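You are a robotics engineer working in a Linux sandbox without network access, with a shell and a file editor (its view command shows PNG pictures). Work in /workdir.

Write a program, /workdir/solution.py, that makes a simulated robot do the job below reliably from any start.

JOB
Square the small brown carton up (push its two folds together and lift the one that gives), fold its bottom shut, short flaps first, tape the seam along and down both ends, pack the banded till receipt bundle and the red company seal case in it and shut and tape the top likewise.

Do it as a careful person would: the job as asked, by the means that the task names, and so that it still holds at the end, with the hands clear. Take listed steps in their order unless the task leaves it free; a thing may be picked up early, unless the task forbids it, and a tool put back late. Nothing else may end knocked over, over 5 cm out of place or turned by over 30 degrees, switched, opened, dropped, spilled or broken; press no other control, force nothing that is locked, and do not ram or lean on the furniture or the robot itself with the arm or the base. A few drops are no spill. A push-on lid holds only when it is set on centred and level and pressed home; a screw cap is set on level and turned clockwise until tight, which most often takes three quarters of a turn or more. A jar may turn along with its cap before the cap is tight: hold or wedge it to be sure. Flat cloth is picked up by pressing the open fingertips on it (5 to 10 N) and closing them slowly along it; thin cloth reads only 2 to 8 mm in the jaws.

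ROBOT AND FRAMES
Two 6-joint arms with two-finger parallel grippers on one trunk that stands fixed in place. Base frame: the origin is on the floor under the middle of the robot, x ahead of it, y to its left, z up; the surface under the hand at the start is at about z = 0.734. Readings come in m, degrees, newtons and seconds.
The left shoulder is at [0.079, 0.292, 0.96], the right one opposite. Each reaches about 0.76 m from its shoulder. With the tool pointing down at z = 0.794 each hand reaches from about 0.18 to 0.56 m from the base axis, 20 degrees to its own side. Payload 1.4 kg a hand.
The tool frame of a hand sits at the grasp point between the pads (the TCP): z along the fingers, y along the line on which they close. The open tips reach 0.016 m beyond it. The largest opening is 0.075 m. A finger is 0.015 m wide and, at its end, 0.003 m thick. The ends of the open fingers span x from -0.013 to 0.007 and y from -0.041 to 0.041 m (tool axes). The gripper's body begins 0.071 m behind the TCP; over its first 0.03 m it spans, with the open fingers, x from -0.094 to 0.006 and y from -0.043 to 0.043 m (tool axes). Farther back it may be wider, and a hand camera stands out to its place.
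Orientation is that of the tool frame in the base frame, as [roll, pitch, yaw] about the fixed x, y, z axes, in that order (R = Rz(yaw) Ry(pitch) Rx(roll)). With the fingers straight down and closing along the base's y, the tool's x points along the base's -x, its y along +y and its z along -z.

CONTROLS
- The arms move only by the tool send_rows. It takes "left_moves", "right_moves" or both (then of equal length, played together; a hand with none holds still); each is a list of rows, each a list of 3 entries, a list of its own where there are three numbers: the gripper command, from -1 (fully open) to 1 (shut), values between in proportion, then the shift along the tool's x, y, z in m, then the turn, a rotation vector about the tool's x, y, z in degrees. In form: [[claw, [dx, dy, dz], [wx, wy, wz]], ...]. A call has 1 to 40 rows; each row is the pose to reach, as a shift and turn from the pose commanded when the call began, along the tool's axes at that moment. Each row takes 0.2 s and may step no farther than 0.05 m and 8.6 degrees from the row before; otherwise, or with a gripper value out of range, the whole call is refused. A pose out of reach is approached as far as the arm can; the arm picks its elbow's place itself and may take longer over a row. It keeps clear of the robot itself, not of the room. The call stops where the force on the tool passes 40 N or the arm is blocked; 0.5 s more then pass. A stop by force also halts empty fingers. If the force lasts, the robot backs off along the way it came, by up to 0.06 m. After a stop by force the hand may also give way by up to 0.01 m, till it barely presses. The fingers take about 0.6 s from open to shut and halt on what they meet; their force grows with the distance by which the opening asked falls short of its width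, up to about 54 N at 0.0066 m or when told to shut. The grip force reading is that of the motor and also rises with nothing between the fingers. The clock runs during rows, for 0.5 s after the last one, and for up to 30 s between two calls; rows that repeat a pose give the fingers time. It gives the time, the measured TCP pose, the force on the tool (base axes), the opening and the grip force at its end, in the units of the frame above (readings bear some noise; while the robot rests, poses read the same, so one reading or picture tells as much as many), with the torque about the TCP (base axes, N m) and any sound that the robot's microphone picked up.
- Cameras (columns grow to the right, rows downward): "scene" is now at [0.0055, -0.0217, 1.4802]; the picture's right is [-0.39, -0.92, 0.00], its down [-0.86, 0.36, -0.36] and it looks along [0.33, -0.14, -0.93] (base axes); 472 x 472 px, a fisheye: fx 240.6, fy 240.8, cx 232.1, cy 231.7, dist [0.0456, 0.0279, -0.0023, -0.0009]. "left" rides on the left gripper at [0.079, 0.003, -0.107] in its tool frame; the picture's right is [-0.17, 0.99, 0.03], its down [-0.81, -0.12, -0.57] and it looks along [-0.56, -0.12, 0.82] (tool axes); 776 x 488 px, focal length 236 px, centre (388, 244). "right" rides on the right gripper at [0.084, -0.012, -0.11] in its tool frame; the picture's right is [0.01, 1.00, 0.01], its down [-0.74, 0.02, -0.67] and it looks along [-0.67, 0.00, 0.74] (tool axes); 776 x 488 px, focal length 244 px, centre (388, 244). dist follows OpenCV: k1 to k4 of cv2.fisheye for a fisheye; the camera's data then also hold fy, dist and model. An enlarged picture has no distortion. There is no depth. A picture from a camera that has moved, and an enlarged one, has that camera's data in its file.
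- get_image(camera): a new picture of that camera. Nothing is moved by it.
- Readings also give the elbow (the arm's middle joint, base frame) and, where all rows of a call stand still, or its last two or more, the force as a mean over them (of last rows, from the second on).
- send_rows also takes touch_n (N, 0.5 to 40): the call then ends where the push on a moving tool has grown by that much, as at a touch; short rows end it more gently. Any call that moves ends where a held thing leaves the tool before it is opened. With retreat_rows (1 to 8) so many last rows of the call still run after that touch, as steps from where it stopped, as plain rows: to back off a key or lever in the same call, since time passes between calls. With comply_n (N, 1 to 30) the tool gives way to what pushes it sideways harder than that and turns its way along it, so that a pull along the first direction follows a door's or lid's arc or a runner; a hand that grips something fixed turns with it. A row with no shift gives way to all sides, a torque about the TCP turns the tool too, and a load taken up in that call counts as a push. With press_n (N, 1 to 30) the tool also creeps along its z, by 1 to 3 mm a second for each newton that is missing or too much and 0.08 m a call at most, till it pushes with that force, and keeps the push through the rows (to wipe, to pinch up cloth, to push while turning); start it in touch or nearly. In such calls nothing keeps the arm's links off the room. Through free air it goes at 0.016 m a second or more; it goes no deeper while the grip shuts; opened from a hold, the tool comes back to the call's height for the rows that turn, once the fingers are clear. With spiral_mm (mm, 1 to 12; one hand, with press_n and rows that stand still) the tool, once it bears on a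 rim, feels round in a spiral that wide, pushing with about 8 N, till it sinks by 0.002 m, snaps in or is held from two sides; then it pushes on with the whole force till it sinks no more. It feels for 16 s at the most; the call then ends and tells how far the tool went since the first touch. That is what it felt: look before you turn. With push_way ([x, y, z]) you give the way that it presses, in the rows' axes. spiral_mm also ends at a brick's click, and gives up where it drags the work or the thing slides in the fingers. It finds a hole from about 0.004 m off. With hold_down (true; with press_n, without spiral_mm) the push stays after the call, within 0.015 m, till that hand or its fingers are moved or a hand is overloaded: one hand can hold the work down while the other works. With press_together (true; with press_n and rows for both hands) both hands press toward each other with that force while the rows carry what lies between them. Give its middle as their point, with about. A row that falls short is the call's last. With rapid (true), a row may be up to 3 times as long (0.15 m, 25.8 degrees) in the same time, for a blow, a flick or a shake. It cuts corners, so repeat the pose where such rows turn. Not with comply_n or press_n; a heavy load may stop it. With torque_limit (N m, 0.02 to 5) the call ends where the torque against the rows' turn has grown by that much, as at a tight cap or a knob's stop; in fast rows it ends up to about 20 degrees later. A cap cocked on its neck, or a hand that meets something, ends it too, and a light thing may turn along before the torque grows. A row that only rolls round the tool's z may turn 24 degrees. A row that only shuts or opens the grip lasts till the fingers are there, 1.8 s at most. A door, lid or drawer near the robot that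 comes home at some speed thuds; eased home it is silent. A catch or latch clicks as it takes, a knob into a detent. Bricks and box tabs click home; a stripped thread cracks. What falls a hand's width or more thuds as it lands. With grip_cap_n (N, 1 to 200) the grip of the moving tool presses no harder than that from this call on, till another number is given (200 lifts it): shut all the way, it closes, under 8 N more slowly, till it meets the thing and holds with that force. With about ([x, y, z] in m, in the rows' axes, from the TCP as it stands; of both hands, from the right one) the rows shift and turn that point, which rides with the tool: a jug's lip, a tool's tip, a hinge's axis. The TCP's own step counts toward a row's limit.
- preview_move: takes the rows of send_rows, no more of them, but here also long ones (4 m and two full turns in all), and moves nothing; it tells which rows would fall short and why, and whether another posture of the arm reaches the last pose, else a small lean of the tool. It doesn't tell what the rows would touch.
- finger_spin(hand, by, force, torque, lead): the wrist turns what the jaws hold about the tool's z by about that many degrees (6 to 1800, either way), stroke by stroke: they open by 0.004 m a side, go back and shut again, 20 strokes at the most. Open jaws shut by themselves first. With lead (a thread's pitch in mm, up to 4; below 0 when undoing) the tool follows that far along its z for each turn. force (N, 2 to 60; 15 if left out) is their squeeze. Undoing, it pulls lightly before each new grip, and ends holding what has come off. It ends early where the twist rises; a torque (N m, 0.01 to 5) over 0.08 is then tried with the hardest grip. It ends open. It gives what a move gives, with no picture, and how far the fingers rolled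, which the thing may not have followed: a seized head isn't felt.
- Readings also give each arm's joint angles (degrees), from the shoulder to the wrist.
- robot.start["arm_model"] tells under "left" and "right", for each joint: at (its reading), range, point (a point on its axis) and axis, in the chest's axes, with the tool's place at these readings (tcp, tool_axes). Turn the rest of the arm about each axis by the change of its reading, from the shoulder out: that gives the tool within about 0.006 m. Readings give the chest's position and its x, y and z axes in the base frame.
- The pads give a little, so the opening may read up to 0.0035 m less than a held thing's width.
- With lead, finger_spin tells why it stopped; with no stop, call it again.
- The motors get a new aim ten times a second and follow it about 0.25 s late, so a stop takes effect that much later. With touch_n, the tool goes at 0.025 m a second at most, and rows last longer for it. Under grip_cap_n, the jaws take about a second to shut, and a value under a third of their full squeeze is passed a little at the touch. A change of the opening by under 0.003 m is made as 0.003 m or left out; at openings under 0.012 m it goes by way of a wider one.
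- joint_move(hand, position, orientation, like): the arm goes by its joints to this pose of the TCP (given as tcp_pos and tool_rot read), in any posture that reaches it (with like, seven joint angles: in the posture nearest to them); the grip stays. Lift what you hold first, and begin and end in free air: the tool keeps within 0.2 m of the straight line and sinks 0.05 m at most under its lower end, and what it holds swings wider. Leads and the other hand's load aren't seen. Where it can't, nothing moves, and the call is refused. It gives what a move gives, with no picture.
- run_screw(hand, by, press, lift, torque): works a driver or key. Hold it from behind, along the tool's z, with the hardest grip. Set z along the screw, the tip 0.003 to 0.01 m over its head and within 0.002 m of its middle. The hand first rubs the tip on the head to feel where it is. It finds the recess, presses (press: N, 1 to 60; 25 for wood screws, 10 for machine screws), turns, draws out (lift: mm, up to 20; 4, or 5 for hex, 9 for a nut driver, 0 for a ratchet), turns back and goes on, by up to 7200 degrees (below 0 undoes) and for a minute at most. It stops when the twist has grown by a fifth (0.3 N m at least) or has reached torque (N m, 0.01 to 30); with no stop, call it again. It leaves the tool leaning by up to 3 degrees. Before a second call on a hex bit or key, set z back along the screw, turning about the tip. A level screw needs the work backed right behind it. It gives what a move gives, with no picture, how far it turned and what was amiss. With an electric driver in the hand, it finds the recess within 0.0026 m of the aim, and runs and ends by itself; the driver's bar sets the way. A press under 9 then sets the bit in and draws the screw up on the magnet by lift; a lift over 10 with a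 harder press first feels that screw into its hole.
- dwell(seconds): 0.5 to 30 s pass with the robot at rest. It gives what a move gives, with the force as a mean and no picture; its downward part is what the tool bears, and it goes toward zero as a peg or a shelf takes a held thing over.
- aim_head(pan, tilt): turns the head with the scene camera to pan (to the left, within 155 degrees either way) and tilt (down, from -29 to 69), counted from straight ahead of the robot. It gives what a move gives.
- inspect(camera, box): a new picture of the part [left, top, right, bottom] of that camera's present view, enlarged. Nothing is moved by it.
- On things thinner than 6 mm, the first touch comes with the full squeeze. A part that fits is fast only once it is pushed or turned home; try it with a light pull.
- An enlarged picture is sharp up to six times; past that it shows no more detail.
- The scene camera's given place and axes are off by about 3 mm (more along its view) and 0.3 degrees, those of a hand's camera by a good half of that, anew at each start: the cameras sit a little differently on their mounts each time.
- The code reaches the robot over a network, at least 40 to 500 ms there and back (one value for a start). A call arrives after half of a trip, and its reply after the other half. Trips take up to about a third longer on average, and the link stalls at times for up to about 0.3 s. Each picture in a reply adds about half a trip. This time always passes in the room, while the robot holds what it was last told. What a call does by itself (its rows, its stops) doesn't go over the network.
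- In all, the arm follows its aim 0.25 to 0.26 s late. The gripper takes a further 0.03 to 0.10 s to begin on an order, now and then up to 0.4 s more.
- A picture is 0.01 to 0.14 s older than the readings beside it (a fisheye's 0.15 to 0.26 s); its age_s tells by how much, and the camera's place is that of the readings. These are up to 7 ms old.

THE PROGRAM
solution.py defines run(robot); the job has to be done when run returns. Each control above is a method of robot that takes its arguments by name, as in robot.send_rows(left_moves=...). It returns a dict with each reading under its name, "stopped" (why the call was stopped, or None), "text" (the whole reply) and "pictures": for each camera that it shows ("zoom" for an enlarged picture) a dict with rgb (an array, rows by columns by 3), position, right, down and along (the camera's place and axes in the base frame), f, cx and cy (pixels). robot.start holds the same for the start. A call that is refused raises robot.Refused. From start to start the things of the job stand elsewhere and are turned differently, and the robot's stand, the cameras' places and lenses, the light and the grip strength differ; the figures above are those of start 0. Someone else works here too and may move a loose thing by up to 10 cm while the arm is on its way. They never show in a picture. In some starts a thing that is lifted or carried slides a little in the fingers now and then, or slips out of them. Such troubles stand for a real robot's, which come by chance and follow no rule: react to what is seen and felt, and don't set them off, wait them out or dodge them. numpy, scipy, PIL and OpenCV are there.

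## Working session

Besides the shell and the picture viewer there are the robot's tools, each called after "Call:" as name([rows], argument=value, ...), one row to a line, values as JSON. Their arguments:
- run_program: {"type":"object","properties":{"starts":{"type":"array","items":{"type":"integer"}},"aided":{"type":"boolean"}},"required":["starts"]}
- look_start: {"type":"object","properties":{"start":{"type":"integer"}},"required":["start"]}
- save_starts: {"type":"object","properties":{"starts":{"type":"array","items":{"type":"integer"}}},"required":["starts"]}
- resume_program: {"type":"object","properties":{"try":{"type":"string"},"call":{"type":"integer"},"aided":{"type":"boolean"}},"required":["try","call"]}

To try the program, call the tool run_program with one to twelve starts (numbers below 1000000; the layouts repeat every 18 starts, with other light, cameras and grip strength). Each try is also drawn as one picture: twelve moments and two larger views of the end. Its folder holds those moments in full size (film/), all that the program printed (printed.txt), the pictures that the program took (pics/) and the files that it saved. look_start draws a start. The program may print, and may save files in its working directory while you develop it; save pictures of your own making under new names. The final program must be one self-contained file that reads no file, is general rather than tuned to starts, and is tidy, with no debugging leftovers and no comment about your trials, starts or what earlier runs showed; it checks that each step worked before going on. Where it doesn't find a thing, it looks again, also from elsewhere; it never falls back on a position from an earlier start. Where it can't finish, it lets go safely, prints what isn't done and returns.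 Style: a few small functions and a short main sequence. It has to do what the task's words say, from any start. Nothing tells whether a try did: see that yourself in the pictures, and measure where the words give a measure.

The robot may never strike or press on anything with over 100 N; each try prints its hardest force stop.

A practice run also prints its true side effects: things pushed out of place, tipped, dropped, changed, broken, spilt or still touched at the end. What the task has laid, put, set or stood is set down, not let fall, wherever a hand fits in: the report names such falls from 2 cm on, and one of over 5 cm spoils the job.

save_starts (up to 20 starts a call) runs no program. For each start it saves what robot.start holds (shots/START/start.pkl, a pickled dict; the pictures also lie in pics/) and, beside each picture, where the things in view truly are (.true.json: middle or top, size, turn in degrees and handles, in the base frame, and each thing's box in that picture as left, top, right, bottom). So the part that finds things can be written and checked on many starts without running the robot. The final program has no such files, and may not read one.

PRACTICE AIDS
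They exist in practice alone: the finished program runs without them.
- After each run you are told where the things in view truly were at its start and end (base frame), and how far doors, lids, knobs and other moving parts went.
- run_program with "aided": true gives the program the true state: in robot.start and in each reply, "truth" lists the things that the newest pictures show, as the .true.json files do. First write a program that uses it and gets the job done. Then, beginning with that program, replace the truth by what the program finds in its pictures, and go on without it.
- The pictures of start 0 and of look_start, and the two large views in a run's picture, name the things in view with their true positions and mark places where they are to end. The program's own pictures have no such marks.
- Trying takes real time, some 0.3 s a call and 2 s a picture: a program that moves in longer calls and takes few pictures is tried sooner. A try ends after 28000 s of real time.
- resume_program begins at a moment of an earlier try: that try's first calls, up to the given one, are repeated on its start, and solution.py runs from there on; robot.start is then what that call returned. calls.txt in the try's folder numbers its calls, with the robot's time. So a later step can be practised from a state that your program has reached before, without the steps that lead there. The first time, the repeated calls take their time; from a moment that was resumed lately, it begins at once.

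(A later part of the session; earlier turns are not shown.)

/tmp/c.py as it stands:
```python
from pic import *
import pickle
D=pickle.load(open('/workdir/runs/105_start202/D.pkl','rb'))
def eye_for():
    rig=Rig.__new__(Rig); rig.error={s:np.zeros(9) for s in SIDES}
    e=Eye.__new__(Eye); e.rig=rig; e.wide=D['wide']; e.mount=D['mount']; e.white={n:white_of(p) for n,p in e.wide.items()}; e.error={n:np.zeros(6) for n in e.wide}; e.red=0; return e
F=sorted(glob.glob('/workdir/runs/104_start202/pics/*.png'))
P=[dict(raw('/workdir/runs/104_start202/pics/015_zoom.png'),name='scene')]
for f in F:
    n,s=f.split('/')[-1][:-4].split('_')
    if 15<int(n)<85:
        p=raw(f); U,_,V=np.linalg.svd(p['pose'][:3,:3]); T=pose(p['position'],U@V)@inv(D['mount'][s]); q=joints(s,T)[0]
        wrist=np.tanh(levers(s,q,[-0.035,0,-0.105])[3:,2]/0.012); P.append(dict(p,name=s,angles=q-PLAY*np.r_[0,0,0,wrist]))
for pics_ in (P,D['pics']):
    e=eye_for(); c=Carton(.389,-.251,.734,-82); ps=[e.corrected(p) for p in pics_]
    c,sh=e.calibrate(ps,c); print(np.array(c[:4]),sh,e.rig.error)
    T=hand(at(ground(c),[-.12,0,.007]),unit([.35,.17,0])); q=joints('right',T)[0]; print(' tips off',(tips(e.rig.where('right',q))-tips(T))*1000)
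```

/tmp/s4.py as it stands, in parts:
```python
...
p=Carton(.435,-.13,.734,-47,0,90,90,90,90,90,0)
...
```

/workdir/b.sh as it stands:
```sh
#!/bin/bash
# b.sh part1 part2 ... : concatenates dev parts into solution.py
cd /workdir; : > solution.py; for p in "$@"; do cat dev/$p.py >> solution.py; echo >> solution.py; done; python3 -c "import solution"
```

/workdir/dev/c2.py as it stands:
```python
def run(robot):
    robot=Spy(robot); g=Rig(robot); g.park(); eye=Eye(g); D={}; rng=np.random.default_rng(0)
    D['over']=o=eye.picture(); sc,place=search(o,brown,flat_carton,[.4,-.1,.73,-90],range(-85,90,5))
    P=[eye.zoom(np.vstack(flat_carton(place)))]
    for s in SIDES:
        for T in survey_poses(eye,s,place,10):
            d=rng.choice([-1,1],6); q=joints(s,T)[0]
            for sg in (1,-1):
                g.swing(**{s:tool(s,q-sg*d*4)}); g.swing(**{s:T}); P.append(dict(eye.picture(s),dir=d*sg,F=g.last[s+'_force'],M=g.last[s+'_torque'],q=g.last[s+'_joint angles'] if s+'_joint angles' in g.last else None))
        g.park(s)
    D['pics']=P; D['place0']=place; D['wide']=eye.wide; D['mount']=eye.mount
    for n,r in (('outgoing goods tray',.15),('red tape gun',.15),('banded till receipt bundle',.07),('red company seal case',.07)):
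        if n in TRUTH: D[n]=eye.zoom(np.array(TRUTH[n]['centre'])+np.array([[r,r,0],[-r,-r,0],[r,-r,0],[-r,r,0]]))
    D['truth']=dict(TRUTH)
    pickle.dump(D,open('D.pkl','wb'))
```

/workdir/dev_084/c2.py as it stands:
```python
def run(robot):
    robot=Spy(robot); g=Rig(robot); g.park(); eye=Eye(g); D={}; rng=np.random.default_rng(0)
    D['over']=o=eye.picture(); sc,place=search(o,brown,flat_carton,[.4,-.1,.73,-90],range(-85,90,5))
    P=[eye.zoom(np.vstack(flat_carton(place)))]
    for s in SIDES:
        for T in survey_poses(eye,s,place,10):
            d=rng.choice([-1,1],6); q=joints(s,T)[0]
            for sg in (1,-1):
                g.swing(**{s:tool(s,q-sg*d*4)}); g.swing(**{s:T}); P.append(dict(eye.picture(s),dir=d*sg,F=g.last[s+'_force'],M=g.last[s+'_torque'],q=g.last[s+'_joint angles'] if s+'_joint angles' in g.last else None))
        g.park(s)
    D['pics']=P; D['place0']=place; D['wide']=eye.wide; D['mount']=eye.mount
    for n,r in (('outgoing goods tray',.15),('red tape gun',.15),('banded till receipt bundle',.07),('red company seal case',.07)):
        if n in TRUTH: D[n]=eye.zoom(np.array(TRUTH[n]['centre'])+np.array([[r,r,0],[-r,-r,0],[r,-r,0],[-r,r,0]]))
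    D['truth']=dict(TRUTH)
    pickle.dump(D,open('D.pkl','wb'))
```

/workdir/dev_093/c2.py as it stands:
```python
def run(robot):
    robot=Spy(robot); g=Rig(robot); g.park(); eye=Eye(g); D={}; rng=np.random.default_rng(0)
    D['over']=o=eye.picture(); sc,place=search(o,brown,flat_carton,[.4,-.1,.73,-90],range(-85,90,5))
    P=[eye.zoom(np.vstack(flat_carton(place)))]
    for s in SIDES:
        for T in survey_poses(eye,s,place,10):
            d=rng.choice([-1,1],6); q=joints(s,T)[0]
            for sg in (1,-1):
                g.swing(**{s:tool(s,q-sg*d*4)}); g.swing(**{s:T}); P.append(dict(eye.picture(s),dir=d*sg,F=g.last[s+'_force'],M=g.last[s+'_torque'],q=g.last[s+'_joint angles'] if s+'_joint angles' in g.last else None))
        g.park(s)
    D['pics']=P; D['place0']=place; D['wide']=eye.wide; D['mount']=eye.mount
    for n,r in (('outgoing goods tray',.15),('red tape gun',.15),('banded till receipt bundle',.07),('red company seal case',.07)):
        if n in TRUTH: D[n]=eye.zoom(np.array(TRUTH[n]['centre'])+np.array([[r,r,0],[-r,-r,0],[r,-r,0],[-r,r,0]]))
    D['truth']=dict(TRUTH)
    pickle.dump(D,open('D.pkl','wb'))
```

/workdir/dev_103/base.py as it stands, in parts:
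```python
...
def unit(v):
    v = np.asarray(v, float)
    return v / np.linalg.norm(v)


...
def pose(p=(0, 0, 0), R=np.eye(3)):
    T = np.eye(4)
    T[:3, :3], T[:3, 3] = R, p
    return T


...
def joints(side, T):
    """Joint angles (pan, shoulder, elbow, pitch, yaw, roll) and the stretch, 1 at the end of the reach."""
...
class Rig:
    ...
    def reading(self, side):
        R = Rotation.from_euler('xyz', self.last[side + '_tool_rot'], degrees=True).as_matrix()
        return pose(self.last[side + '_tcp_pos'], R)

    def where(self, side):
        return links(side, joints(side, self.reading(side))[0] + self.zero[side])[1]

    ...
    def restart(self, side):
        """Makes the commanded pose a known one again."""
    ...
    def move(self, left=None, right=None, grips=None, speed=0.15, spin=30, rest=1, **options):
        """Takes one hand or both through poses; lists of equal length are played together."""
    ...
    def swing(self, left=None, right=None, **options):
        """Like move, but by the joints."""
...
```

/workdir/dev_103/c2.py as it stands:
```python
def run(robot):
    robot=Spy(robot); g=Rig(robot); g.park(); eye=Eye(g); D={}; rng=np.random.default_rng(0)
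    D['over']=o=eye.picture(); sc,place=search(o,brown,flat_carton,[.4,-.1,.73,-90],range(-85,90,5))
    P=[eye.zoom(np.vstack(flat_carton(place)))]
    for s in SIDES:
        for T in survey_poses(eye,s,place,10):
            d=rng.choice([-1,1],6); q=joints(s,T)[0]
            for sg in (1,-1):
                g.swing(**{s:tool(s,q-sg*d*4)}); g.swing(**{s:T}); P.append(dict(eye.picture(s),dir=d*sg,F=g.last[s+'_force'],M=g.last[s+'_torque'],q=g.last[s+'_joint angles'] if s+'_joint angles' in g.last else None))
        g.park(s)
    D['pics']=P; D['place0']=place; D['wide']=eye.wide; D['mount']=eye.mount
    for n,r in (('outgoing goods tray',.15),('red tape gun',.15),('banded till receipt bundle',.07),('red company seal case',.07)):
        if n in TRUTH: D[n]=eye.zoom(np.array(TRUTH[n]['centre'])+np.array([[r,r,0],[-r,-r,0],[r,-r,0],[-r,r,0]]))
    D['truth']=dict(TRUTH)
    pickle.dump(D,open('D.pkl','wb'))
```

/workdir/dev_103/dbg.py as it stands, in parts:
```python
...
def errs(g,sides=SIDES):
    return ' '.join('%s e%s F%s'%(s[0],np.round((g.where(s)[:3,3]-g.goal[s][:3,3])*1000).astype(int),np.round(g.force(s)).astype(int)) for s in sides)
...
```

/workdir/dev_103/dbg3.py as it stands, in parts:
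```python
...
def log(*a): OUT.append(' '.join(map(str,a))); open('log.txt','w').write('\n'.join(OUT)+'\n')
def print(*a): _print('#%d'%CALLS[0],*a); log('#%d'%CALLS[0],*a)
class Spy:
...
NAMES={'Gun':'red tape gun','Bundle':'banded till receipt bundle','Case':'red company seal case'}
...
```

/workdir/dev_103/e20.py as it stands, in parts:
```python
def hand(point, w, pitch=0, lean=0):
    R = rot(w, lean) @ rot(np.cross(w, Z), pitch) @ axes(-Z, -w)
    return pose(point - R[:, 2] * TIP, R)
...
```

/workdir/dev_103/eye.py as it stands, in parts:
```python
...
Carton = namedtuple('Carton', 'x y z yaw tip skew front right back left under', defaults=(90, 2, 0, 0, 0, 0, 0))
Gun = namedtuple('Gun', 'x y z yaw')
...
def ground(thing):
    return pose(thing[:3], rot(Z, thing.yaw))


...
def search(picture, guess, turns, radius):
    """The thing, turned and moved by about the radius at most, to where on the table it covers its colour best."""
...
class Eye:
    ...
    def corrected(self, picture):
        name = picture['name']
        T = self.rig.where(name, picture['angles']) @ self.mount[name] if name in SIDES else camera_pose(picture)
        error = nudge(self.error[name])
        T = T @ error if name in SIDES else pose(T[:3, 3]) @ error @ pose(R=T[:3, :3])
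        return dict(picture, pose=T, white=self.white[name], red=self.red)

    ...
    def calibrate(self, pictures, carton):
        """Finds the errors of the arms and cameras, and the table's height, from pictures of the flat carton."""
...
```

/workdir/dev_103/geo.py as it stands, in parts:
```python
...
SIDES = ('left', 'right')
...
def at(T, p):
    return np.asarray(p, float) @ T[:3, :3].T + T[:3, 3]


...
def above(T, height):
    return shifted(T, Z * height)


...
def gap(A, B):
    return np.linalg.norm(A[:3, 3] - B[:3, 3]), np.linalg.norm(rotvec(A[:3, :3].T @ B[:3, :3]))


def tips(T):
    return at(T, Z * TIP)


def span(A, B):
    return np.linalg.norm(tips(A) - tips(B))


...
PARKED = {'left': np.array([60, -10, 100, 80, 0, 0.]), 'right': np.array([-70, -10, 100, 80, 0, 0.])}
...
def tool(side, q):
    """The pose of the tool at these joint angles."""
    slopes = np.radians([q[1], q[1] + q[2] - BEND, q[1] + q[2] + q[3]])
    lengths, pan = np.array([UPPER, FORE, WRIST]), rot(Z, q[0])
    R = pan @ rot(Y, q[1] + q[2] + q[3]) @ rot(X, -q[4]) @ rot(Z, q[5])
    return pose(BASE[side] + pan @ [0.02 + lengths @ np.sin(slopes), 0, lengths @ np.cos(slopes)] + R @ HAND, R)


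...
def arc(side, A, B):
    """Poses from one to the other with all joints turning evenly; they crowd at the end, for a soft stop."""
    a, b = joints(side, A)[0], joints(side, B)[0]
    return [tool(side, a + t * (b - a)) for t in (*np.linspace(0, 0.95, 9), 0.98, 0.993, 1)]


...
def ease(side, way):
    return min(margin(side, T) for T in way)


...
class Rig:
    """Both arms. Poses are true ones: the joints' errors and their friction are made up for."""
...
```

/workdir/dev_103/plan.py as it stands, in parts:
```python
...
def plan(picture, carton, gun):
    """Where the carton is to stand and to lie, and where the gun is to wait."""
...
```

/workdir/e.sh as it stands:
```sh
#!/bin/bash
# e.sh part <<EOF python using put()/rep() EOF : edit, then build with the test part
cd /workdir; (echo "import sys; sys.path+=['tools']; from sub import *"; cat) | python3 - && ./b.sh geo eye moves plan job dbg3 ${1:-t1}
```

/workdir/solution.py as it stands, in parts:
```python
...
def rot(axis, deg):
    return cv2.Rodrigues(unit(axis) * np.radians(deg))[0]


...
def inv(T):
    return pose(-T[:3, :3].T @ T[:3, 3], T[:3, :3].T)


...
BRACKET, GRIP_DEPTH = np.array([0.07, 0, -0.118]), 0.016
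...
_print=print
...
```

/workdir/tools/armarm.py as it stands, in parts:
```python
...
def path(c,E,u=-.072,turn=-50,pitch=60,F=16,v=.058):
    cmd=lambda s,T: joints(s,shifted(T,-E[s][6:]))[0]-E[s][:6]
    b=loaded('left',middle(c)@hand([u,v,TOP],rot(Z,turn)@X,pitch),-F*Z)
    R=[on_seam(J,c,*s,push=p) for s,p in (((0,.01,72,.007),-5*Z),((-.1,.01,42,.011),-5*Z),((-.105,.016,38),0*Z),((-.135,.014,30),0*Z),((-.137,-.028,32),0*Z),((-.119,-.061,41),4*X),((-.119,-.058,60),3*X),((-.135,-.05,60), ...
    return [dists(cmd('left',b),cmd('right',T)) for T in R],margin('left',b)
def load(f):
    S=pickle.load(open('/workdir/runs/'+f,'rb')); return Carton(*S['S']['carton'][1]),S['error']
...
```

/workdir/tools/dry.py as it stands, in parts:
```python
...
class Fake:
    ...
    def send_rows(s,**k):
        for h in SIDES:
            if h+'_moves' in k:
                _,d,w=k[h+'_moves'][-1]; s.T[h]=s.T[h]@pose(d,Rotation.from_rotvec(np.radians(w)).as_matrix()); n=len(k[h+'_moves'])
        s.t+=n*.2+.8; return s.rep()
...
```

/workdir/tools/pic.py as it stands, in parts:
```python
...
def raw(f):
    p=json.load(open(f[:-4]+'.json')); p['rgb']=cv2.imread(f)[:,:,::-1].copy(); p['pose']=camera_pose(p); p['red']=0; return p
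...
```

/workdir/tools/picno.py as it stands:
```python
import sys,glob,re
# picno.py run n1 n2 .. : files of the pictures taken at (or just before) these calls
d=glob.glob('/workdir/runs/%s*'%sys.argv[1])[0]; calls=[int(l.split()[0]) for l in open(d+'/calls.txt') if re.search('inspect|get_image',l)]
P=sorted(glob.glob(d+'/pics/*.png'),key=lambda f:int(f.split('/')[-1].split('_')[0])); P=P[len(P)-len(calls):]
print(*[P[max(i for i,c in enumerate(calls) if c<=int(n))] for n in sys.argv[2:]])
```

View /tmp/m.png

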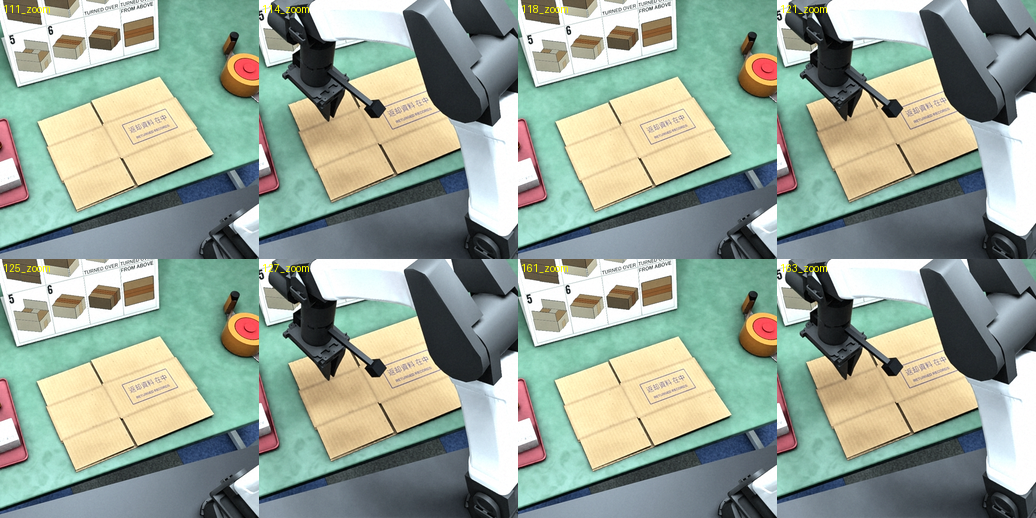

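```bash
cd /workdir && cat >> /tmp/c.py <<'E'
    if pics_ is P:
        o=e.corrected(dict(raw('/workdir/runs/104_start202/pics/088_scene.png'),name='scene'))
        st,ly,g=plan(o,c,Gun(.461,-.562,c.z,-28)); print(np.array(st[:4]),np.array(ly[:4]),gap(ground(c),ground(ly)),[(at(ground(ly),[a,0,0])-at(ground(c),[a,0,0]))*1000 for a in (.12,-.12)])
E
PYTHONPATH=$PYTHONPATH:/workdir/tools python3 /tmp/c.py; python3 - <<'E'
import glob,re
for f in sorted(glob.glob('/workdir/runs/09[4-9]*/log.txt')+glob.glob('/workdir/runs/10*/log.txt')):
    t=open(f).read(); m=re.search(r'1 square_up\n(.*?)===',t,re.S); p=re.findall(r'place -?\d+ (\(.*?\))',t)
    if m and len(p)>1: print(f.split('/')[3],p[1],[ '%s %s %s'%(a[2:],b[3:],c) for a,b,c,d in re.findall(r'see \S+ \((\S+) (\S+) \S+ (\S+) 90 (\d+)',m[1]) if int(d)<30])
E
```

```text
[  0.385  -0.254   0.735 -82.137] 0.8638028638028638 {'left': array([ 0.548,  0.053,  1.327, -0.373, -1.103, -7.412,  0.004,  0.003, -0.001]), 'right': array([ 0.005,  1.205,  0.069, -1.859, -2.304, -1.057, -0.   ,  0.002,  0.002])}
 tips off [ 6.504 -3.857 -6.298]
[  0.43   -0.14    0.735 -45.   ] [  0.43   -0.23    0.735 -90.   ] (np.float64(0.050736817372292915), np.float64(7.863496867957635)) [array([28.318, 22.809,  0.   ]), array([61.153, 25.066,  0.   ])]
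[  0.388  -0.254   0.738 -82.268] 0.8771353482260184 {'left': array([ 0.502,  0.299,  0.18 ,  0.369, -1.158, -7.397,  0.006,  0.004, -0.003]), 'right': array([ 0.377,  0.602,  0.394, -1.791, -2.233, -0.713,  0.002,  0.   ,  0.004])}
 tips off [ 7.077 -2.903 -1.872]
094_start10 (0.425 -0.130 0.735 -100) ['404 034 -107', '419 101 -98', '440 130 -97']
094_start13 (0.425 -0.180 0.735 -100) ['481 193 -103', '455 183 -93', '439 183 -101']
094_start14 (0.405 -0.140 0.737 -100) ['392 203 -98', '410 137 -102']
094_start15 (0.425 -0.220 0.726 -100) ['479 222 -100', '454 220 -92', '440 223 -102']
094_start3 (0.445 -0.130 0.721 -100) ['476 140 -75', '447 137 -93']
094_start5 (0.425 -0.180 0.734 -100) ['405 230 -97', '429 187 -100']
094_start7 (0.415 -0.200 0.724 -100) ['465 198 -95', '442 207 -110', '419 199 -103']
094_start9 (0.445 -0.160 0.724 -100) ['379 233 -101', '423 168 -87', '456 161 -96']
095_start16 (0.420 -0.190 0.739 -100) ['395 203 -78', '450 187 -94', '436 191 -102']
095_start20 (0.390 -0.210 0.730 -100) ['288 230 -107', '359 210 -80', '405 209 -94', '405 196 -94']
095_start24 (0.400 -0.270 0.733 -100) ['482 280 -116', '423 270 -99', '416 273 -103']
095_start25 (0.410 -0.200 0.722 -100) ['472 201 -95', '445 209 -112', '416 199 -103']
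095_start31 (0.430 -0.180 0.736 -100) ['485 196 -103', '440 180 -101']
095_start35 (0.400 -0.270 0.732 -100) ['475 290 -129', '405 269 -109', '397 268 -107']
097_start18 (0.430 -0.160 0.735 -100) ['502 180 -80', '454 174 -108', '446 159 -94']
097_start26 (0.440 -0.140 0.730 -100) ['508 172 -100', '477 146 -91', '456 145 -104']
097_start38 (0.390 -0.210 0.731 -100) ['289 231 -108', '362 208 -85', '424 209 -89', '402 212 -99']
097_start42 (0.400 -0.270 0.731 -100) ['483 285 -116', '428 270 -98', '419 273 -103']
097_start49 (0.430 -0.190 0.735 -100) ['481 197 -103', '458 189 -95', '445 192 -103']
097_start53 (0.400 -0.270 0.734 -100) ['468 291 -130', '404 270 -111', '394 268 -109', '408 271 -102']
101_start109 (0.430 -0.310 0.726 -90) ['534 294 -94', '472 302 -74', '439 311 -91']
101_start114 (0.400 -0.270 0.731 -100) ['484 282 -116', '394 266 -109', '409 271 -102']
102_start114 (0.420 -0.280 0.730 -100) ['483 281 -116', '434 277 -103']
102_start126 (0.410 -0.170 0.732 -100) ['506 184 -80', '455 190 -115', '435 166 -89', '419 171 -100']
102_start127 (0.440 -0.300 0.725 -90) ['541 294 -94', '484 294 -76', '451 303 -92']
102_start128 (0.390 -0.210 0.730 -100) ['291 229 -107', '328 226 -67', '391 208 -94', '392 208 -95']
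102_start138 (0.400 -0.140 0.733 -100) ['390 073 -90', '425 137 -89', '410 143 -101']
102_start143 (0.410 -0.260 0.731 -100) ['474 284 -129', '377 245 -124', '423 261 -104']
103_start114 (0.420 -0.280 0.731 -100) ['484 281 -116', '434 277 -102']
103_start138 (0.400 -0.140 0.732 -100) ['390 072 -90', '415 127 -93']
103_start143 (0.410 -0.260 0.731 -100) ['473 284 -129', '414 260 -110', '405 258 -108']
103_start147 (0.450 -0.140 0.720 -100) ['473 140 -75', '442 140 -90', '464 140 -95']
103_start149 (0.430 -0.180 0.732 -100) ['405 230 -97', '445 179 -97']
103_start151 (0.410 -0.200 0.724 -100) ['467 201 -95', '440 207 -110', '416 197 -103']
```

```bash
cd /workdir && cat > dev/t2.py <<'E'
def run(robot):
    robot=Spy(robot); g=Rig(robot); T=g.where('right'); print('hover tips',tips(T),joints('right',T)[0]); g.jaws['right']=.01
    for d in (.06,.07,.075,.08,.085,.09,.095,.1):
        g.move(right=above(T,-d),speed=.05); print(d,tips(g.where('right')),errs(g,['right']))
    g.move(right=T)
E
./e.sh t2 </dev/null
```

```text
(no output)
```

Call:
resume_program(try="104_start202", call=88)

```text
start 202: the program ran to its end; ended at 200 s after 12 calls; force stops 0; side effects: none; picture: runs/106_start202/film.png
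truly, at the start (base frame, m): banded till receipt bundle middle [0.345, 0.079, 0.764], turned 97.0 degrees; small brown carton inside top [0.329, -0.182, 0.818], turned -82.0 degrees; red company seal case middle [0.454, 0.082, 0.757], turned -131.0 degrees; small brown carton front bottom flap middle [0.285, -0.188, 0.742], turned to 0.0 degrees (shut 90.0, open 0.0); small brown carton left bottom flap middle [0.285, -0.157, 0.748], turned to 0.0 degrees (shut 90.0, open 0.0); small brown carton back bottom flap middle [0.306, -0.336, 0.751], turned to 0.0 degrees (shut 90.0, open 0.0); small brown carton left wall middle [0.369, -0.146, 0.748], turned to 2.0 degrees (shut 90.0, open 0.0); small brown carton back wall middle [0.394, -0.324, 0.751], turned to 178.0 degrees (shut 90.0, open 0.0); small brown carton front top flap middle [0.461, -0.163, 0.742], turned to 0.0 degrees (shut 90.0, open 0.0); small brown carton left top flap middle [0.453, -0.134, 0.748], turned to 0.0 degrees (shut 90.0, open 0.0); small brown carton back top flap middle [0.482, -0.311, 0.751], turned to 0.0 degrees (shut 90.0, open 0.0); outgoing goods tray middle [0.393, 0.135, 0.746], turned -87.0 degrees; carton leaflet middle [0.715, -0.232, 0.873], turned -86.0 degrees; red tape gun middle [0.458, -0.557, 0.769], turned -27.0 degrees
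truly, at the end (base frame, m): small brown carton middle [0.373, -0.175, 0.742], turned -82.0 degrees; banded till receipt bundle middle [0.345, 0.079, 0.764], turned 97.0 degrees; small brown carton inside top [0.329, -0.182, 0.818], turned -82.0 degrees; red company seal case middle [0.454, 0.082, 0.757], turned -131.0 degrees; small brown carton left wall middle [0.369, -0.146, 0.748], turned to 2.0 degrees (shut 90.0, open 0.0); small brown carton left top flap middle [0.453, -0.134, 0.748], turned to 0.0 degrees (shut 90.0, open 0.0); small brown carton left bottom flap middle [0.285, -0.157, 0.748], turned to 0.0 degrees (shut 90.0, open 0.0); small brown carton front top flap middle [0.461, -0.163, 0.742], turned to 0.0 degrees (shut 90.0, open 0.0); small brown carton front bottom flap middle [0.285, -0.188, 0.742], turned to 0.0 degrees (shut 90.0, open 0.0); small brown carton back wall middle [0.394, -0.324, 0.751], turned to 178.0 degrees (shut 90.0, open 0.0); small brown carton back top flap middle [0.482, -0.311, 0.751], turned to 0.0 degrees (shut 90.0, open 0.0); small brown carton back bottom flap middle [0.306, -0.336, 0.751], turned to 0.0 degrees (shut 90.0, open 0.0); outgoing goods tray middle [0.393, 0.135, 0.746], turned -87.0 degrees; carton leaflet middle [0.715, -0.232, 0.873], turned -86.0 degrees
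truly, parts that move: small brown carton front bottom flap turns from 90 (shut) to 0 (open) degrees: 0 at the start, 0 to 0 on the way, 0 at the end; small brown carton left bottom flap turns from 90 (shut) to 0 (open) degrees: 0 at the start, 0 to 0 on the way, 0 at the end; small brown carton back bottom flap turns from 90 (shut) to 0 (open) degrees: 0 at the start, 0 to 0 on the way, 0 at the end; small brown carton left wall turns from 90 (shut) to 0 (open) degrees: 2 at the start, 2 to 2 on the way, 2 at the end; small brown carton back wall turns from 90 (shut) to 0 (open) degrees: 178 at the start, 178 to 178 on the way, 178 at the end; small brown carton front top flap turns from 90 (shut) to 0 (open) degrees: 0 at the start, 0 to 0 on the way, 0 at the end; small brown carton left top flap turns from 90 (shut) to 0 (open) degrees: 0 at the start, 0 to 0 on the way, 0 at the end; small brown carton back top flap turns from 90 (shut) to 0 (open) degrees: 0 at the start, 0 to 0 on the way, 0 at the end
#3 hover tips [ 0.372 -0.124  0.841] [27.259 31.319 92.824 53.931  4.011  0.449]
#4 0.06 [ 0.372 -0.125  0.78 ] r e[-1  0 -1] F[0 0 3]
#5 0.07 [ 0.372 -0.124  0.771] r e[0 0 0] F[0 0 4]
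#6 0.075 [ 0.373 -0.124  0.765] r e[0 1 0] F[0 1 4]
#7 0.08 [ 0.373 -0.124  0.76 ] r e[1 1 0] F[1 1 3]
#8 0.085 [ 0.373 -0.124  0.755] r e[1 0 0] F[0 0 4]
#9 0.09 [ 0.373 -0.124  0.75 ] r e[1 0 0] F[1 1 3]
#10 0.095 [ 0.374 -0.124  0.749] r e[1 1 4] F[1 1 5]
#11 0.1 [ 0.374 -0.124  0.749] r e[1 1 8] F[-1 -1  8]
```

```bash
cd /workdir; python3 - <<'E'
s=open('/tmp/c.py').read().split('for pics_ in')[0]
s+='''
rng=np.random.default_rng(0)
for k in range(8):
    Q=[dict(p,angles=p['angles']+np.r_[rng.choice([-.19,.19]),rng.normal(0,.03,5)]) if 'angles' in p else p for p in P]
    e=eye_for(); c=Carton(.389,-.251,.734,-82); ps=[e.corrected(p) for p in Q]
    c,sh=e.calibrate(ps,c); T=hand(at(ground(c),[-.12,0,.007]),unit([.35,.17,0])); q=joints('right',T)[0]; d=(tips(e.rig.where('right',q))-tips(T))
    print(np.array(c[:4]),'%.2f'%sh,e.rig.error['right'],'contact %.3f'%(c.z+.0074-d[2]))
'''
open('/tmp/c2.py','w').write(s)
E
time PYTHONPATH=$PYTHONPATH:/workdir/tools python3 /tmp/c2.py; grep -h -o "survey 0\.[0-9]*" runs/09*/log.txt runs/10*/log.txt | sort | uniq -c | tr '\n' ' '; grep -c "look_round" runs/09[4-9]*/log.txt runs/10*/log.txt | grep -v ":0" | tr '\n' ' '
```

```text
[  0.385  -0.254   0.735 -82.102] 0.82 [ 0.011  1.57  -0.054 -2.048 -2.251 -1.075  0.     0.     0.002] contact 0.750
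[  0.385  -0.254   0.735 -82.103] 0.83 [ 0.11   1.328  0.399 -2.186 -2.147 -1.024  0.001  0.001  0.004] contact 0.749
[  0.386  -0.254   0.738 -82.159] 0.84 [ 0.144  1.371 -1.184 -0.592 -2.281 -0.722 -0.     0.     0.   ] contact 0.750
[  0.385  -0.254   0.734 -82.126] 0.82 [ 0.01   1.343  0.289 -2.331 -2.298 -1.178 -0.001  0.001  0.003] contact 0.749
[  0.386  -0.254   0.738 -82.128] 0.83 [ 0.181  1.478 -0.999 -0.775 -2.171 -0.772 -0.    -0.     0.001] contact 0.751
[  0.385  -0.255   0.735 -82.115] 0.83 [-0.192  1.32   0.222 -2.021 -2.268 -1.139  0.     0.003  0.004] contact 0.748
[  0.385  -0.254   0.735 -82.186] 0.82 [-0.094  1.215  0.741 -2.533 -2.194 -1.198  0.     0.003  0.004] contact 0.749
[  0.385  -0.254   0.736 -82.199] 0.86 [ 0.17   0.359  0.562 -1.907 -2.457 -1.072 -0.001  0.002  0.001] contact 0.747
      1 survey 0.75       2 survey 0.77       1 survey 0.80       2 survey 0.83       2 survey 0.84       1 survey 0.85       5 survey 0.86       4 survey 0.87       7 survey 0.88       6 survey 0.89       6 survey 0.90       3 survey 0.91       1 survey 0.93 runs/094_start9/log.txt:1 runs/102_start128/log.txt:2 runs/103_start149/log.txt:1 runs/105_start202/log.txt:5 
real	0m37.440s
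user	0m53.712s
sys	0m1.921s
```

```bash
cd /workdir; ./e.sh all <<'E'
rep('geo',"""PARKED = {'left': np.array([60, -10, 100, 80, 0, 0.]), 'right': np.array([-70, -10, 100, 80, 0, 0.])}
""","""PARKED = {'left': np.array([60, -10, 100, 80, 0, 0.]), 'right': np.array([-70, -10, 100, 80, 0, 0.])}
RAISED = {'left': np.array([-25, 5, 85, 75, 0, 0.]), 'right': np.array([25, 5, 85, 75, 0, 0.])}
""","self.sent, self.goal = {}, {}","self.sent, self.goal, self.in_step = {}, {}, {}",
'''        """Makes the commanded pose a known one."""
        self.sent[side] = self.reading(side)
''','''        """Makes the commanded pose a known one. Close to the robot's body that is refused, and has to wait."""
        self.sent[side], self.in_step[side] = self.reading(side), False
''',"""orientation=self.last[side + '_tool_rot'])
""","""orientation=self.last[side + '_tool_rot'])
            self.in_step[side] = True
""","""        self.swing(**{s: tool(s, PARKED[s]) for s in sides or SIDES})""","""        self.swing(**{s: tool(s, PARKED[s]) for s in sides or SIDES})
        for side in sides or SIDES:
            if not self.in_step[side] or span(self.where(side), self.goal[side]) > 0.007:
                self.restart(side)""")
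rep('eye',"""            with suppress(Trouble):
                self.rig.swing(**{side: tool(side, q)})
""","""            with suppress(Trouble):
                if ease(side, arc(side, self.rig.goal[side], tool(side, q))) < 5:
                    self.rig.swing(**{side: tool(side, RAISED[side])})
                self.rig.swing(**{side: tool(side, q)})
""","""        for side, pan in zip(SIDES, (-25, 25)):
            self.rig.swing(**{side: tool(side, [pan, 5, 85, 75, 0, 0])})
""","""        for side in SIDES:
            self.rig.swing(**{side: tool(side, RAISED[side])})
""")
E
cat tools/packs.py; cat > /tmp/k.py <<'E'
from pic import *
import pickle
S={s:[] for s in SIDES}
for f in sorted(glob.glob('/workdir/runs/10[23]*/J.pkl')):
    for r in pickle.load(open(f,'rb')):
        if 'park' in r[6]: S[r[1]].append(span(r[9],r[10])*1000)
for s in S: print(s,len(S[s]),np.percentile(S[s],[50,90,99,100]))
E
PYTHONPATH=$PYTHONPATH:/workdir/tools python3 /tmp/k.py
```

```text
import sys; sys.path[:0]=['/workdir','/workdir/tools']
from solution import *
from solution import _print
for d in sorted(sum((glob.glob('runs/%s*'%a) for a in sys.argv[1:]),[])):
    J=[L for L in pickle.load(open(d+'/J.pkl','rb')) if L[1]=='left']; o=[]; sw=0
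    for L in J:
        if L[6][-3:-1]==['pick_up','take']: P=L[10]; sw=0
        if L[6][0]=='pack' and L[6][-2]=='swing': sw+=1
        if L[6][-2:]==['pack','grip']:
            up=rot(Z,45)@L[10][:3,:3]@P[:3,:3].T@Z; o.append('pick p%.0f l%.0f hand %.0f item u%.0f v%.0f sw%d'%(*np.degrees(np.arcsin([-P[2,0],P[2,1],L[10][2,1],up[0],up[1]])),sw))
    _print(d[5:],' | '.join(o))
left 374 [ 2.948  4.102 10.183 13.475]
right 374 [2.845 3.866 5.849 6.98 ]
```

```bash
cd /workdir && cat > tools/fall.py <<'E'
import sys; sys.path[:0]=['/workdir','/workdir/tools']
from solution import *
from solution import _print
for d in sorted(sum((glob.glob('runs/%s*'%a) for a in sys.argv[1:]),[])):
    J=[L for L in pickle.load(open(d+'/J.pkl','rb')) if L[1]=='left']; o=[]; t=open(d+'/log.txt').read(); st=re.findall(r'place -?\d+ \((.*?)\)',t)[0].split(); z=float(st[2])
    for L in J:
        if L[6][-3:-1]==['pick_up','take']: P=L[10]; w=L[8]
        if L[6][-2:]==['pack','move']: last=L
        if L[6][-2:]==['pack','grip']:
            T=last[10]; big=w>.042; h=.021 if big else .014
            c=tips(P)+.028*unit(np.cross(P[:3,1],Z)); c[2]=z+.004+h; up=rot(Z,45)@T[:3,:3]@P[:3,:3].T@Z
            o.append('%s pick p%.0f l%.0f tipz %.0f hand l%.0f item u%.0f v%.0f tip %.0f br %.0f fall %.0f'%('B' if big else 'C',*np.degrees(np.arcsin([-P[2,0],P[2,1]])),(tips(P)[2]-z)*1e3,*np.degrees(np.arcsin([T[2,1],up[0],up[1]])),(tips(T)[2]-z)*1e3,(at(T,BRACKET)[2]-z)*1e3,(at(T@inv(P),c)[2]-z-.0074-h-(0 if big else .042))*1e3))
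    _print(d[5:],st[:2],' | '.join(o))
E
python3 tools/fall.py 097 102 103; grep -l "let fall" runs/*/*.txt 2>/dev/null | head; ls runs/104_start204; python3 tools/picno.py 104_start204 300 | head -2
```

```text
097_start18 ['0.430', '-0.140'] B pick p0 l-0 tipz 30 hand l-18 item u-17 v10 tip 56 br 193 fall 18 | C pick p-10 l-18 tipz 21 hand l-19 item u-2 v0 tip 76 br 212 fall 10
097_start26 ['0.430', '-0.140'] B pick p0 l0 tipz 30 hand l-17 item u-17 v11 tip 54 br 193 fall 16 | C pick p-10 l0 tipz 18 hand l-16 item u-16 v0 tip 70 br 208 fall 6
097_start38 ['0.420', '-0.150'] B pick p-10 l-0 tipz 30 hand l-17 item u-17 v1 tip 48 br 186 fall 15 | C pick p-10 l-0 tipz 16 hand l-19 item u-19 v1 tip 72 br 208 fall 11
097_start42 ['0.430', '-0.160'] B pick p-10 l0 tipz 28 hand l-21 item u-21 v1 tip 53 br 188 fall 21 | C pick p-9 l27 tipz 26 hand l-21 item u-48 v0 tip 74 br 209 fall 6
097_start49 ['0.430', '-0.140'] B pick p0 l-0 tipz 29 hand l-17 item u-17 v10 tip 54 br 192 fall 17 | C pick p-10 l-0 tipz 17 hand l-19 item u-18 v-1 tip 65 br 201 fall 3
097_start53 ['0.420', '-0.160'] B pick p-10 l-1 tipz 24 hand l-19 item u-18 v-0 tip 51 br 187 fall 23 | C pick p-10 l-1 tipz 10 hand l-20 item u-20 v0 tip 66 br 201 fall 10
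102_start114 ['0.420', '-0.160'] B pick p-10 l-8 tipz 28 hand l-19 item u-11 v0 tip 51 br 188 fall 20 | C pick p-9 l26 tipz 24 hand l-21 item u-46 v-0 tip 69 br 205 fall 2
102_start126 ['0.430', '-0.140'] B pick p0 l0 tipz 31 hand l-18 item u-18 v10 tip 57 br 194 fall 18 | C pick p-10 l-18 tipz 22 hand l-19 item u-1 v1 tip 72 br 210 fall 4
102_start127 ['0.440', '-0.140'] B pick p0 l25 tipz 30 hand l-19 item u-43 v11 tip 53 br 189 fall 16 | C pick p-10 l-1 tipz 11 hand l-21 item u-20 v1 tip 66 br 201 fall 9
102_start128 ['0.420', '-0.140'] B pick p-10 l-0 tipz 29 hand l-17 item u-17 v0 tip 50 br 188 fall 18 | C pick p-10 l0 tipz 15 hand l-17 item u-17 v0 tip 72 br 210 fall 11
102_start138 ['0.430', '-0.140'] B pick p-10 l-0 tipz 28 hand l-17 item u-17 v0 tip 48 br 185 fall 16 | C pick p-10 l0 tipz 15 hand l-19 item u-19 v-1 tip 66 br 202 fall 6
102_start143 ['0.430', '-0.160'] C pick p-10 l0 tipz 9 hand l-23 item u-23 v0 tip 68 br 201 fall 12
103_start114 ['0.430', '-0.160'] B pick p-10 l0 tipz 30 hand l-21 item u-21 v-1 tip 49 br 184 fall 16 | C pick p-9 l26 tipz 24 hand l-21 item u-47 v-2 tip 69 br 204 fall 2
103_start138 ['0.430', '-0.140'] B pick p-10 l-0 tipz 28 hand l-19 item u-19 v0 tip 48 br 184 fall 16 | C pick p-10 l-0 tipz 14 hand l-18 item u-18 v-1 tip 65 br 201 fall 6
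103_start143 ['0.430', '-0.160'] B pick p-10 l-0 tipz 23 hand l-21 item u-21 v0 tip 54 br 188 fall 27 | C pick p-10 l-1 tipz 10 hand l-23 item u-22 v1 tip 67 br 200 fall 11
103_start147 ['0.450', '-0.140'] B pick p-10 l-0 tipz 24 hand l-21 item u-21 v0 tip 51 br 186 fall 24 | C pick p-10 l0 tipz 9 hand l-23 item u-23 v-0 tip 68 br 200 fall 13
103_start149 ['0.430', '-0.140'] B pick p-10 l-0 tipz 31 hand l-18 item u-18 v1 tip 47 br 184 fall 13 | C pick p-9 l1 tipz 16 hand l-18 item u-19 v1 tip 69 br 206 fall 7
103_start151 ['0.440', '-0.140'] B pick p0 l0 tipz 31 hand l-20 item u-20 v11 tip 58 br 194 fall 20 | C pick p1 l0 tipz 16 hand l-22 item u-21 v11 tip 81 br 216 fall 15
calls.txt
film
film.png
pics
printed.txt
solution.py
/workdir/runs/104_start204/pics/345_zoom.png
```

```bash
cd /workdir && cat tools/picno.py; for r in 104_start201 104_start204; do python3 - $r <<'E'
import sys,glob
r=sys.argv[1]
C=[l.split() for l in open(f'/workdir/runs/{r}/calls.txt')]
P=sorted(glob.glob(f'/workdir/runs/{r}/pics/*.png'),key=lambda f:int(f.split('/')[-1].split('_')[0]))[3:]
k=0;o=[]
for c in C:
    s=c[3][0]
    if c[3] in('get_image','inspect'): s=P[k].split('/')[-1][:5]; k+=1
    if 270<int(c[0])<375: o.append((c[0]+':' if len(s)>1 else '')+s)
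print(r,' '.join(o))
E
done
```

```text
import sys,glob,re
# picno.py run n1 n2 .. : files of the pictures taken at (or just before) these calls
d=glob.glob('/workdir/runs/%s*'%sys.argv[1])[0]; calls=[int(l.split()[0]) for l in open(d+'/calls.txt') if re.search('inspect|get_image',l)]
P=sorted(glob.glob(d+'/pics/*.png'),key=lambda f:int(f.split('/')[-1].split('_')[0])); P=P[len(P)-len(calls):]
print(*[P[max(i for i,c in enumerate(calls) if c<=int(n))] for n in sys.argv[2:]])
104_start201 271:314_z s 273:316_z s s s s 278:321_z 279:322_z s 281:324_z s s s s s s s 289:333_z d 291:335_s 292:336_z d 294:338_s 295:339_z d 297:341_s s 299:343_z d 301:345_l s s s s s s s d 310:354_s 311:355_z 312:356_z s 314:358_z d 316:360_l s s s s 321:365_z s s s s 326:370_z 327:371_z d 329:373_s 330:374_z d 332:376_s s 334:378_z d 336:380_l s s s s s s s d 345:389_s 346:390_z 347:391_z s 349:393_z d 351:395_l s s s s s 357:401_z s s s s 362:406_z 363:407_z s 365:409_z s s s s s s 372:417_z s 374:419_z
104_start204 271:316_s 272:317_z d 274:319_s 275:320_z 276:321_z s 278:323_z d 280:325_l s s s s 285:330_z s s s s 290:336_z 291:337_z d 293:339_s 294:340_z 295:341_z s 297:343_z s 299:345_z s d 302:348_l s s s s s 308:355_z s s s s 313:360_z 314:361_z s 316:363_z s s s s s s 323:370_z s 325:373_z s s s s s s 332:380_z 333:381_z s 335:383_z s s s s s 341:389_z s 343:392_z s s s s s s s s s s s s s s 358:407_z s 360:409_z s s s s s s 367:417_z s 369:419_z s s s s s
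```

```bash
cd /workdir && cat > dev/t2.py <<'E'
def run(robot):
    robot=Spy(robot)
    def look(l):
        r=robot.dwell(seconds=.5); robot.inspect(camera='scene',box=[170,150,310,290]); F=dict(robot.fresh); robot.get_image(camera='left'); F.update(robot.fresh)
        T=pose(r['left_tcp_pos'],Rotation.from_euler('xyz',r['left_tool_rot'],degrees=True).as_matrix()); b=F.get(NAMES['Bundle'])
        print(l,'tips',tips(T),T[2,:3],'op',r['left_opening'],r['left_grip_force'],r['left_force'],b and {k:b[k] for k in b if k in('centre','size','yaw','tilt')},[(n,t['now']) for n,t in F.items() if 'top flap' in n], F.get('c',{}).get('centre'))
    look('held')
    for cap in (4,2,1):
        r=robot.send_rows(left_moves=[[1,[0,0,0],[0,0,0]]]*4,grip_cap_n=cap); look('cap%d %s'%(cap,r['stopped']))
    robot.send_rows(left_moves=[[-1,[0,0,0],[0,0,0]]]*3,grip_cap_n=200); look('open')
E
./e.sh t2 </dev/null
```

```text
(no output)
```

Call:
resume_program(try="104_start204", call=286, aided=true)

```text
start 204: the program ran to its end; ended at 749 s after 19 calls; force stops 0; side effects: the hand isn't clear of returns; picture: runs/107_start204/film.png
truly, at the start (base frame, m): small brown carton middle [0.521, -0.214, 0.738], turned -116.0 degrees; banded till receipt bundle middle [0.489, 0.04, 0.76], turned 49.0 degrees; small brown carton inside top [0.48, -0.195, 0.815], turned -116.0 degrees; red company seal case middle [0.599, 0.024, 0.754], turned -120.0 degrees; small brown carton back bottom flap middle [0.376, -0.311, 0.747], turned to 0.0 degrees (shut 90.0, open 0.0); small brown carton right bottom flap middle [0.366, -0.34, 0.741], turned to -0.0 degrees (shut 90.0, open 0.0); small brown carton back wall middle [0.456, -0.349, 0.747],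 turned to 178.0 degrees (shut 90.0, open 0.0); small brown carton front bottom flap middle [0.441, -0.176, 0.738], turned to 0.0 degrees (shut 90.0, open 0.0); small brown carton left bottom flap middle [0.457, -0.15, 0.744], turned to 0.0 degrees (shut 90.0, open 0.0); small brown carton back top flap middle [0.536, -0.388, 0.747], turned to 0.0 degrees (shut 90.0, open 0.0); small brown carton left wall middle [0.534, -0.187, 0.744], turned to 2.0 degrees (shut 90.0, open 0.0); small brown carton front top flap middle [0.601, -0.253, 0.738], turned to 0.0 degrees (shut 90.0, open 0.0); small brown carton left top flap middle [0.61, -0.224, 0.744], turned to 0.0 degrees (shut 90.0, open 0.0); red tape gun middle [0.524, -0.588, 0.765], turned 19.0 degrees
truly, at the end (base frame, m): small brown carton middle [0.478, -0.124, 0.789], turned -48.0 degrees; banded till receipt bundle middle [0.414, -0.185, 0.762], turned 38.0 degrees; small brown carton inside top [0.421, -0.175, 0.744], turned -48.0 degrees; red company seal case middle [0.599, 0.027, 0.754], turned -121.0 degrees; small brown carton back wall middle [0.368, -0.231, 0.789], turned to 92.6 degrees (shut 90.0, open 0.0); small brown carton back top flap middle [0.368, -0.23, 0.877], turned to 1.1 degrees (shut 90.0, open 0.0); small brown carton left bottom flap middle [0.378, -0.125, 0.742], turned to 90.0 degrees (shut 90.0, open 0.0); small brown carton front bottom flap middle [0.449, -0.149, 0.738], turned to 90.3 degrees (shut 90.0, open 0.0); small brown carton left wall middle [0.351, -0.098, 0.789], turned to 87.4 degrees (shut 90.0, open 0.0); small brown carton right bottom flap middle [0.467, -0.229, 0.743], turned to 91.7 degrees (shut 90.0, open 0.0); small brown carton left top flap middle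 [0.351, -0.097, 0.874], turned to -1.3 degrees (shut 90.0, open 0.0); small brown carton right wall middle [0.494, -0.257, 0.789], turned to 87.4 degrees (shut 90.0, open 0.0); small brown carton front top flap middle [0.483, -0.119, 0.877], turned to -9.9 degrees (shut 90.0, open 0.0); small brown carton right top flap middle [0.494, -0.256, 0.874], turned to 0.6 degrees (shut 90.0, open 0.0); outgoing goods tray middle [0.541, 0.072, 0.742], turned -92.0 degrees; carton leaflet middle [0.806, -0.193, 0.869], turned -94.0 degrees
truly, parts that move: small brown carton back bottom flap turns from 90 (shut) to 0 (open) degrees: 0 at the start, -14.1 to 90.5 on the way, 90.3 at the end; small brown carton right bottom flap turns from 90 (shut) to 0 (open) degrees: -0 at the start, -0 to 164.1 on the way, 91.7 at the end; small brown carton back wall turns from 90 (shut) to 0 (open) degrees: 178 at the start, 50.8 to 178 on the way, 92.6 at the end; small brown carton front bottom flap turns from 90 (shut) to 0 (open) degrees: 0 at the start, -7.4 to 90.4 on the way, 90.3 at the end; small brown carton left bottom flap turns from 90 (shut) to 0 (open) degrees: 0 at the start, 0 to 162.1 on the way, 90 at the end; small brown carton back top flap turns from 90 (shut) to 0 (open) degrees: 0 at the start, -0.1 to 5.2 on the way, 1.1 at the end; small brown carton left wall turns from 90 (shut) to 0 (open) degrees: 2 at the start, 2 to 129.2 on the way, 87.4 at the end; small brown carton front top flap turns from 90 (shut) to 0 (open) degrees: 0 at the start, -15.4 to 4 on the way, -9.9 at the end
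#3 held tips [ 0.382 -0.203  0.801] [ 0.186 -0.425 -0.886] op 0.0521 51.7 [-9.5, 12.9, 0.4] {'centre': [0.412, -0.173, 0.783], 'size': [0.118, 0.051, 0.04], 'yaw': 41.0, 'tilt': 13} [('c back top flap', 1.1), ('c left top flap', -1.3), ('c front top flap', -9.9), ('c right top flap', 0.6)] [0.478, -0.123, 0.789]
#7 cap4 None tips [ 0.383 -0.205  0.802] [ 0.186 -0.429 -0.884] op 0.0519 5.1 [-5.9, 7.5, 0.6] {'centre': [0.414, -0.179, 0.777], 'size': [0.118, 0.051, 0.04], 'yaw': 37.0, 'tilt': 20} [('c back top flap', 1.1), ('c left top flap', -1.3), ('c front top flap', -9.9), ('c right top flap', 0.6)] [0.478, -0.123, 0.789]
#11 cap2 None tips [ 0.383 -0.205  0.802] [ 0.186 -0.429 -0.884] op 0.0519 4.7 [-5.7, 6.5, 0.5] {'centre': [0.414, -0.179, 0.777], 'size': [0.118, 0.051, 0.04], 'yaw': 37.0, 'tilt': 20} [('c back top flap', 1.1), ('c left top flap', -1.3), ('c front top flap', -9.9), ('c right top flap', 0.6)] [0.478, -0.123, 0.789]
#15 cap1 None tips [ 0.383 -0.205  0.802] [ 0.186 -0.429 -0.884] op 0.0519 5.6 [-4.9, 7.4, -0.5] {'centre': [0.414, -0.179, 0.777], 'size': [0.118, 0.051, 0.04], 'yaw': 37.0, 'tilt': 20} [('c back top flap', 1.1), ('c left top flap', -1.3), ('c front top flap', -9.9), ('c right top flap', 0.6)] [0.478, -0.123, 0.789]
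#19 open tips [ 0.384 -0.206  0.802] [ 0.186 -0.435 -0.881] op 0.0748 0.0 [-5.3, 7.9, 0.8] {'centre': [0.414, -0.185, 0.762], 'size': [0.118, 0.051, 0.04], 'yaw': 38.0, 'tilt': 4} [('c back top flap', 1.1), ('c left top flap', -1.3), ('c front top flap', -9.9), ('c right top flap', 0.6)] [0.478, -0.124, 0.789]
```

```bash
cd /workdir && cat > tools/seq.py <<'E'
import sys,glob
# seq.py RUN from to: the calls with their picture files
r=glob.glob('/workdir/runs/%s*'%sys.argv[1])[0]
C=[l.split() for l in open(f'{r}/calls.txt')]
P=sorted(glob.glob(f'{r}/pics/*.png'),key=lambda f:int(f.split('/')[-1].split('_')[0]))[3:]
k=0;o=[];t=0
for c in C:
    s=c[3][0]+('%.1f'%(float(c[1])-t) if c[3]=='send_rows' else ''); t=float(c[1]); pic=c[3] in('get_image','inspect')
    if pic: s=c[0]+':'+P[k].split('/')[-1][:5]; k+=1
    if int(sys.argv[2])<=int(c[0])<=int(sys.argv[3]): o.append(s)
print(' '.join(o))
E
python3 tools/seq.py 104_start201 78 135; python3 - <<'E'
import pickle,glob,numpy as np
for f in sorted(glob.glob('/workdir/runs/10[23]*/J.pkl')):
    J=pickle.load(open(f,'rb'))
    print(f.split('/')[3],[int(np.linalg.norm(r[7])) for r in J if 'square' in r[6] and r[1]=='right'], sorted([(int(np.linalg.norm(r[7])),r[1][0],r[6][-3:-1]) for r in J])[-2:])
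E
```

```text
s2.5 s1.5 s1.7 s5.0 82:103_z 83:104_z s5.0 85:107_z s5.9 s4.8 88:111_z s5.5 90:113_z s1.9 s1.5 s1.9 j j s1.5 j s1.8 s3.1 j s1.7 s3.1 s4.8 104:129_z s5.5 106:132_z s1.9 s1.5 s2.7 s3.4 s1.3 s1.3 s5.8 s4.8 s5.2 116:143_z 117:144_z s6.7 119:147_z s2.5 s2.3 s1.4 s5.3 s1.5 s1.5 s5.9 127:156_z 128:157_z s6.4 130:159_z s2.1 s1.7 s8.9 s3.2 s1.5
102_start114 [8, 3, 7, 18, 9, 13, 16, 6, 4] [(22, 'l', ['attempt', 'square']), (24, 'l', ['attempt', 'square'])]
102_start126 [7, 2, 8, 14, 9, 11, 13, 7, 4] [(18, 'l', ['use_gun', 'tape']), (18, 'l', ['use_gun', 'tape'])]
102_start127 [9, 2, 9, 18, 11, 13, 15, 8, 5] [(20, 'l', ['attempt', 'square']), (24, 'l', ['attempt', 'square'])]
102_start128 [8, 4, 9, 13, 5, 8, 3, 7, 15, 9, 14, 12, 7, 4] [(18, 'l', ['use_gun', 'tape']), (19, 'l', ['use_gun', 'tape'])]
102_start138 [7, 2, 6, 15, 10, 10, 13, 16, 8, 3] [(19, 'l', ['attempt', 'square']), (20, 'l', ['tape', 'hold_shut'])]
102_start143 [7, 2, 7, 13, 9, 14, 15, 7, 4] [(21, 'l', ['attempt', 'square']), (21, 'l', ['attempt', 'square'])]
103_start114 [9, 3, 10, 13, 9, 14, 16, 7, 4] [(19, 'l', ['use_gun', 'tape']), (21, 'l', ['attempt', 'square'])]
103_start138 [9, 5, 6, 15, 11, 11, 13, 14, 8, 3] [(19, 'l', ['attempt', 'square']), (19, 'l', ['use_gun', 'tape'])]
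103_start143 [8, 3, 8, 17, 11, 13, 14, 15, 7, 3] [(21, 'l', ['attempt', 'square']), (21, 'l', ['attempt', 'square'])]
103_start147 [9, 4, 11, 14, 12, 15, 14, 8, 5] [(18, 'l', ['use_gun', 'tape']), (19, 'l', ['attempt', 'square'])]
103_start149 [8, 4, 10, 15, 9, 12, 14, 7, 5] [(19, 'l', ['use_gun', 'tape']), (21, 'l', ['attempt', 'square'])]
103_start151 [7, 5, 9, 15, 13, 11, 14, 8, 4] [(19, 'l', ['use_gun', 'tape']), (19, 'l', ['use_gun', 'tape'])]
```

```bash
cd /workdir && cat > dev/t2.py <<'E'
def run(robot):
    r=robot.start; print(r['text'][:1100]); robot.inspect(camera='scene',box=[150,110,350,310]); robot.get_image(camera='right')
E
./e.sh t2 </dev/null
```

```text
(no output)
```

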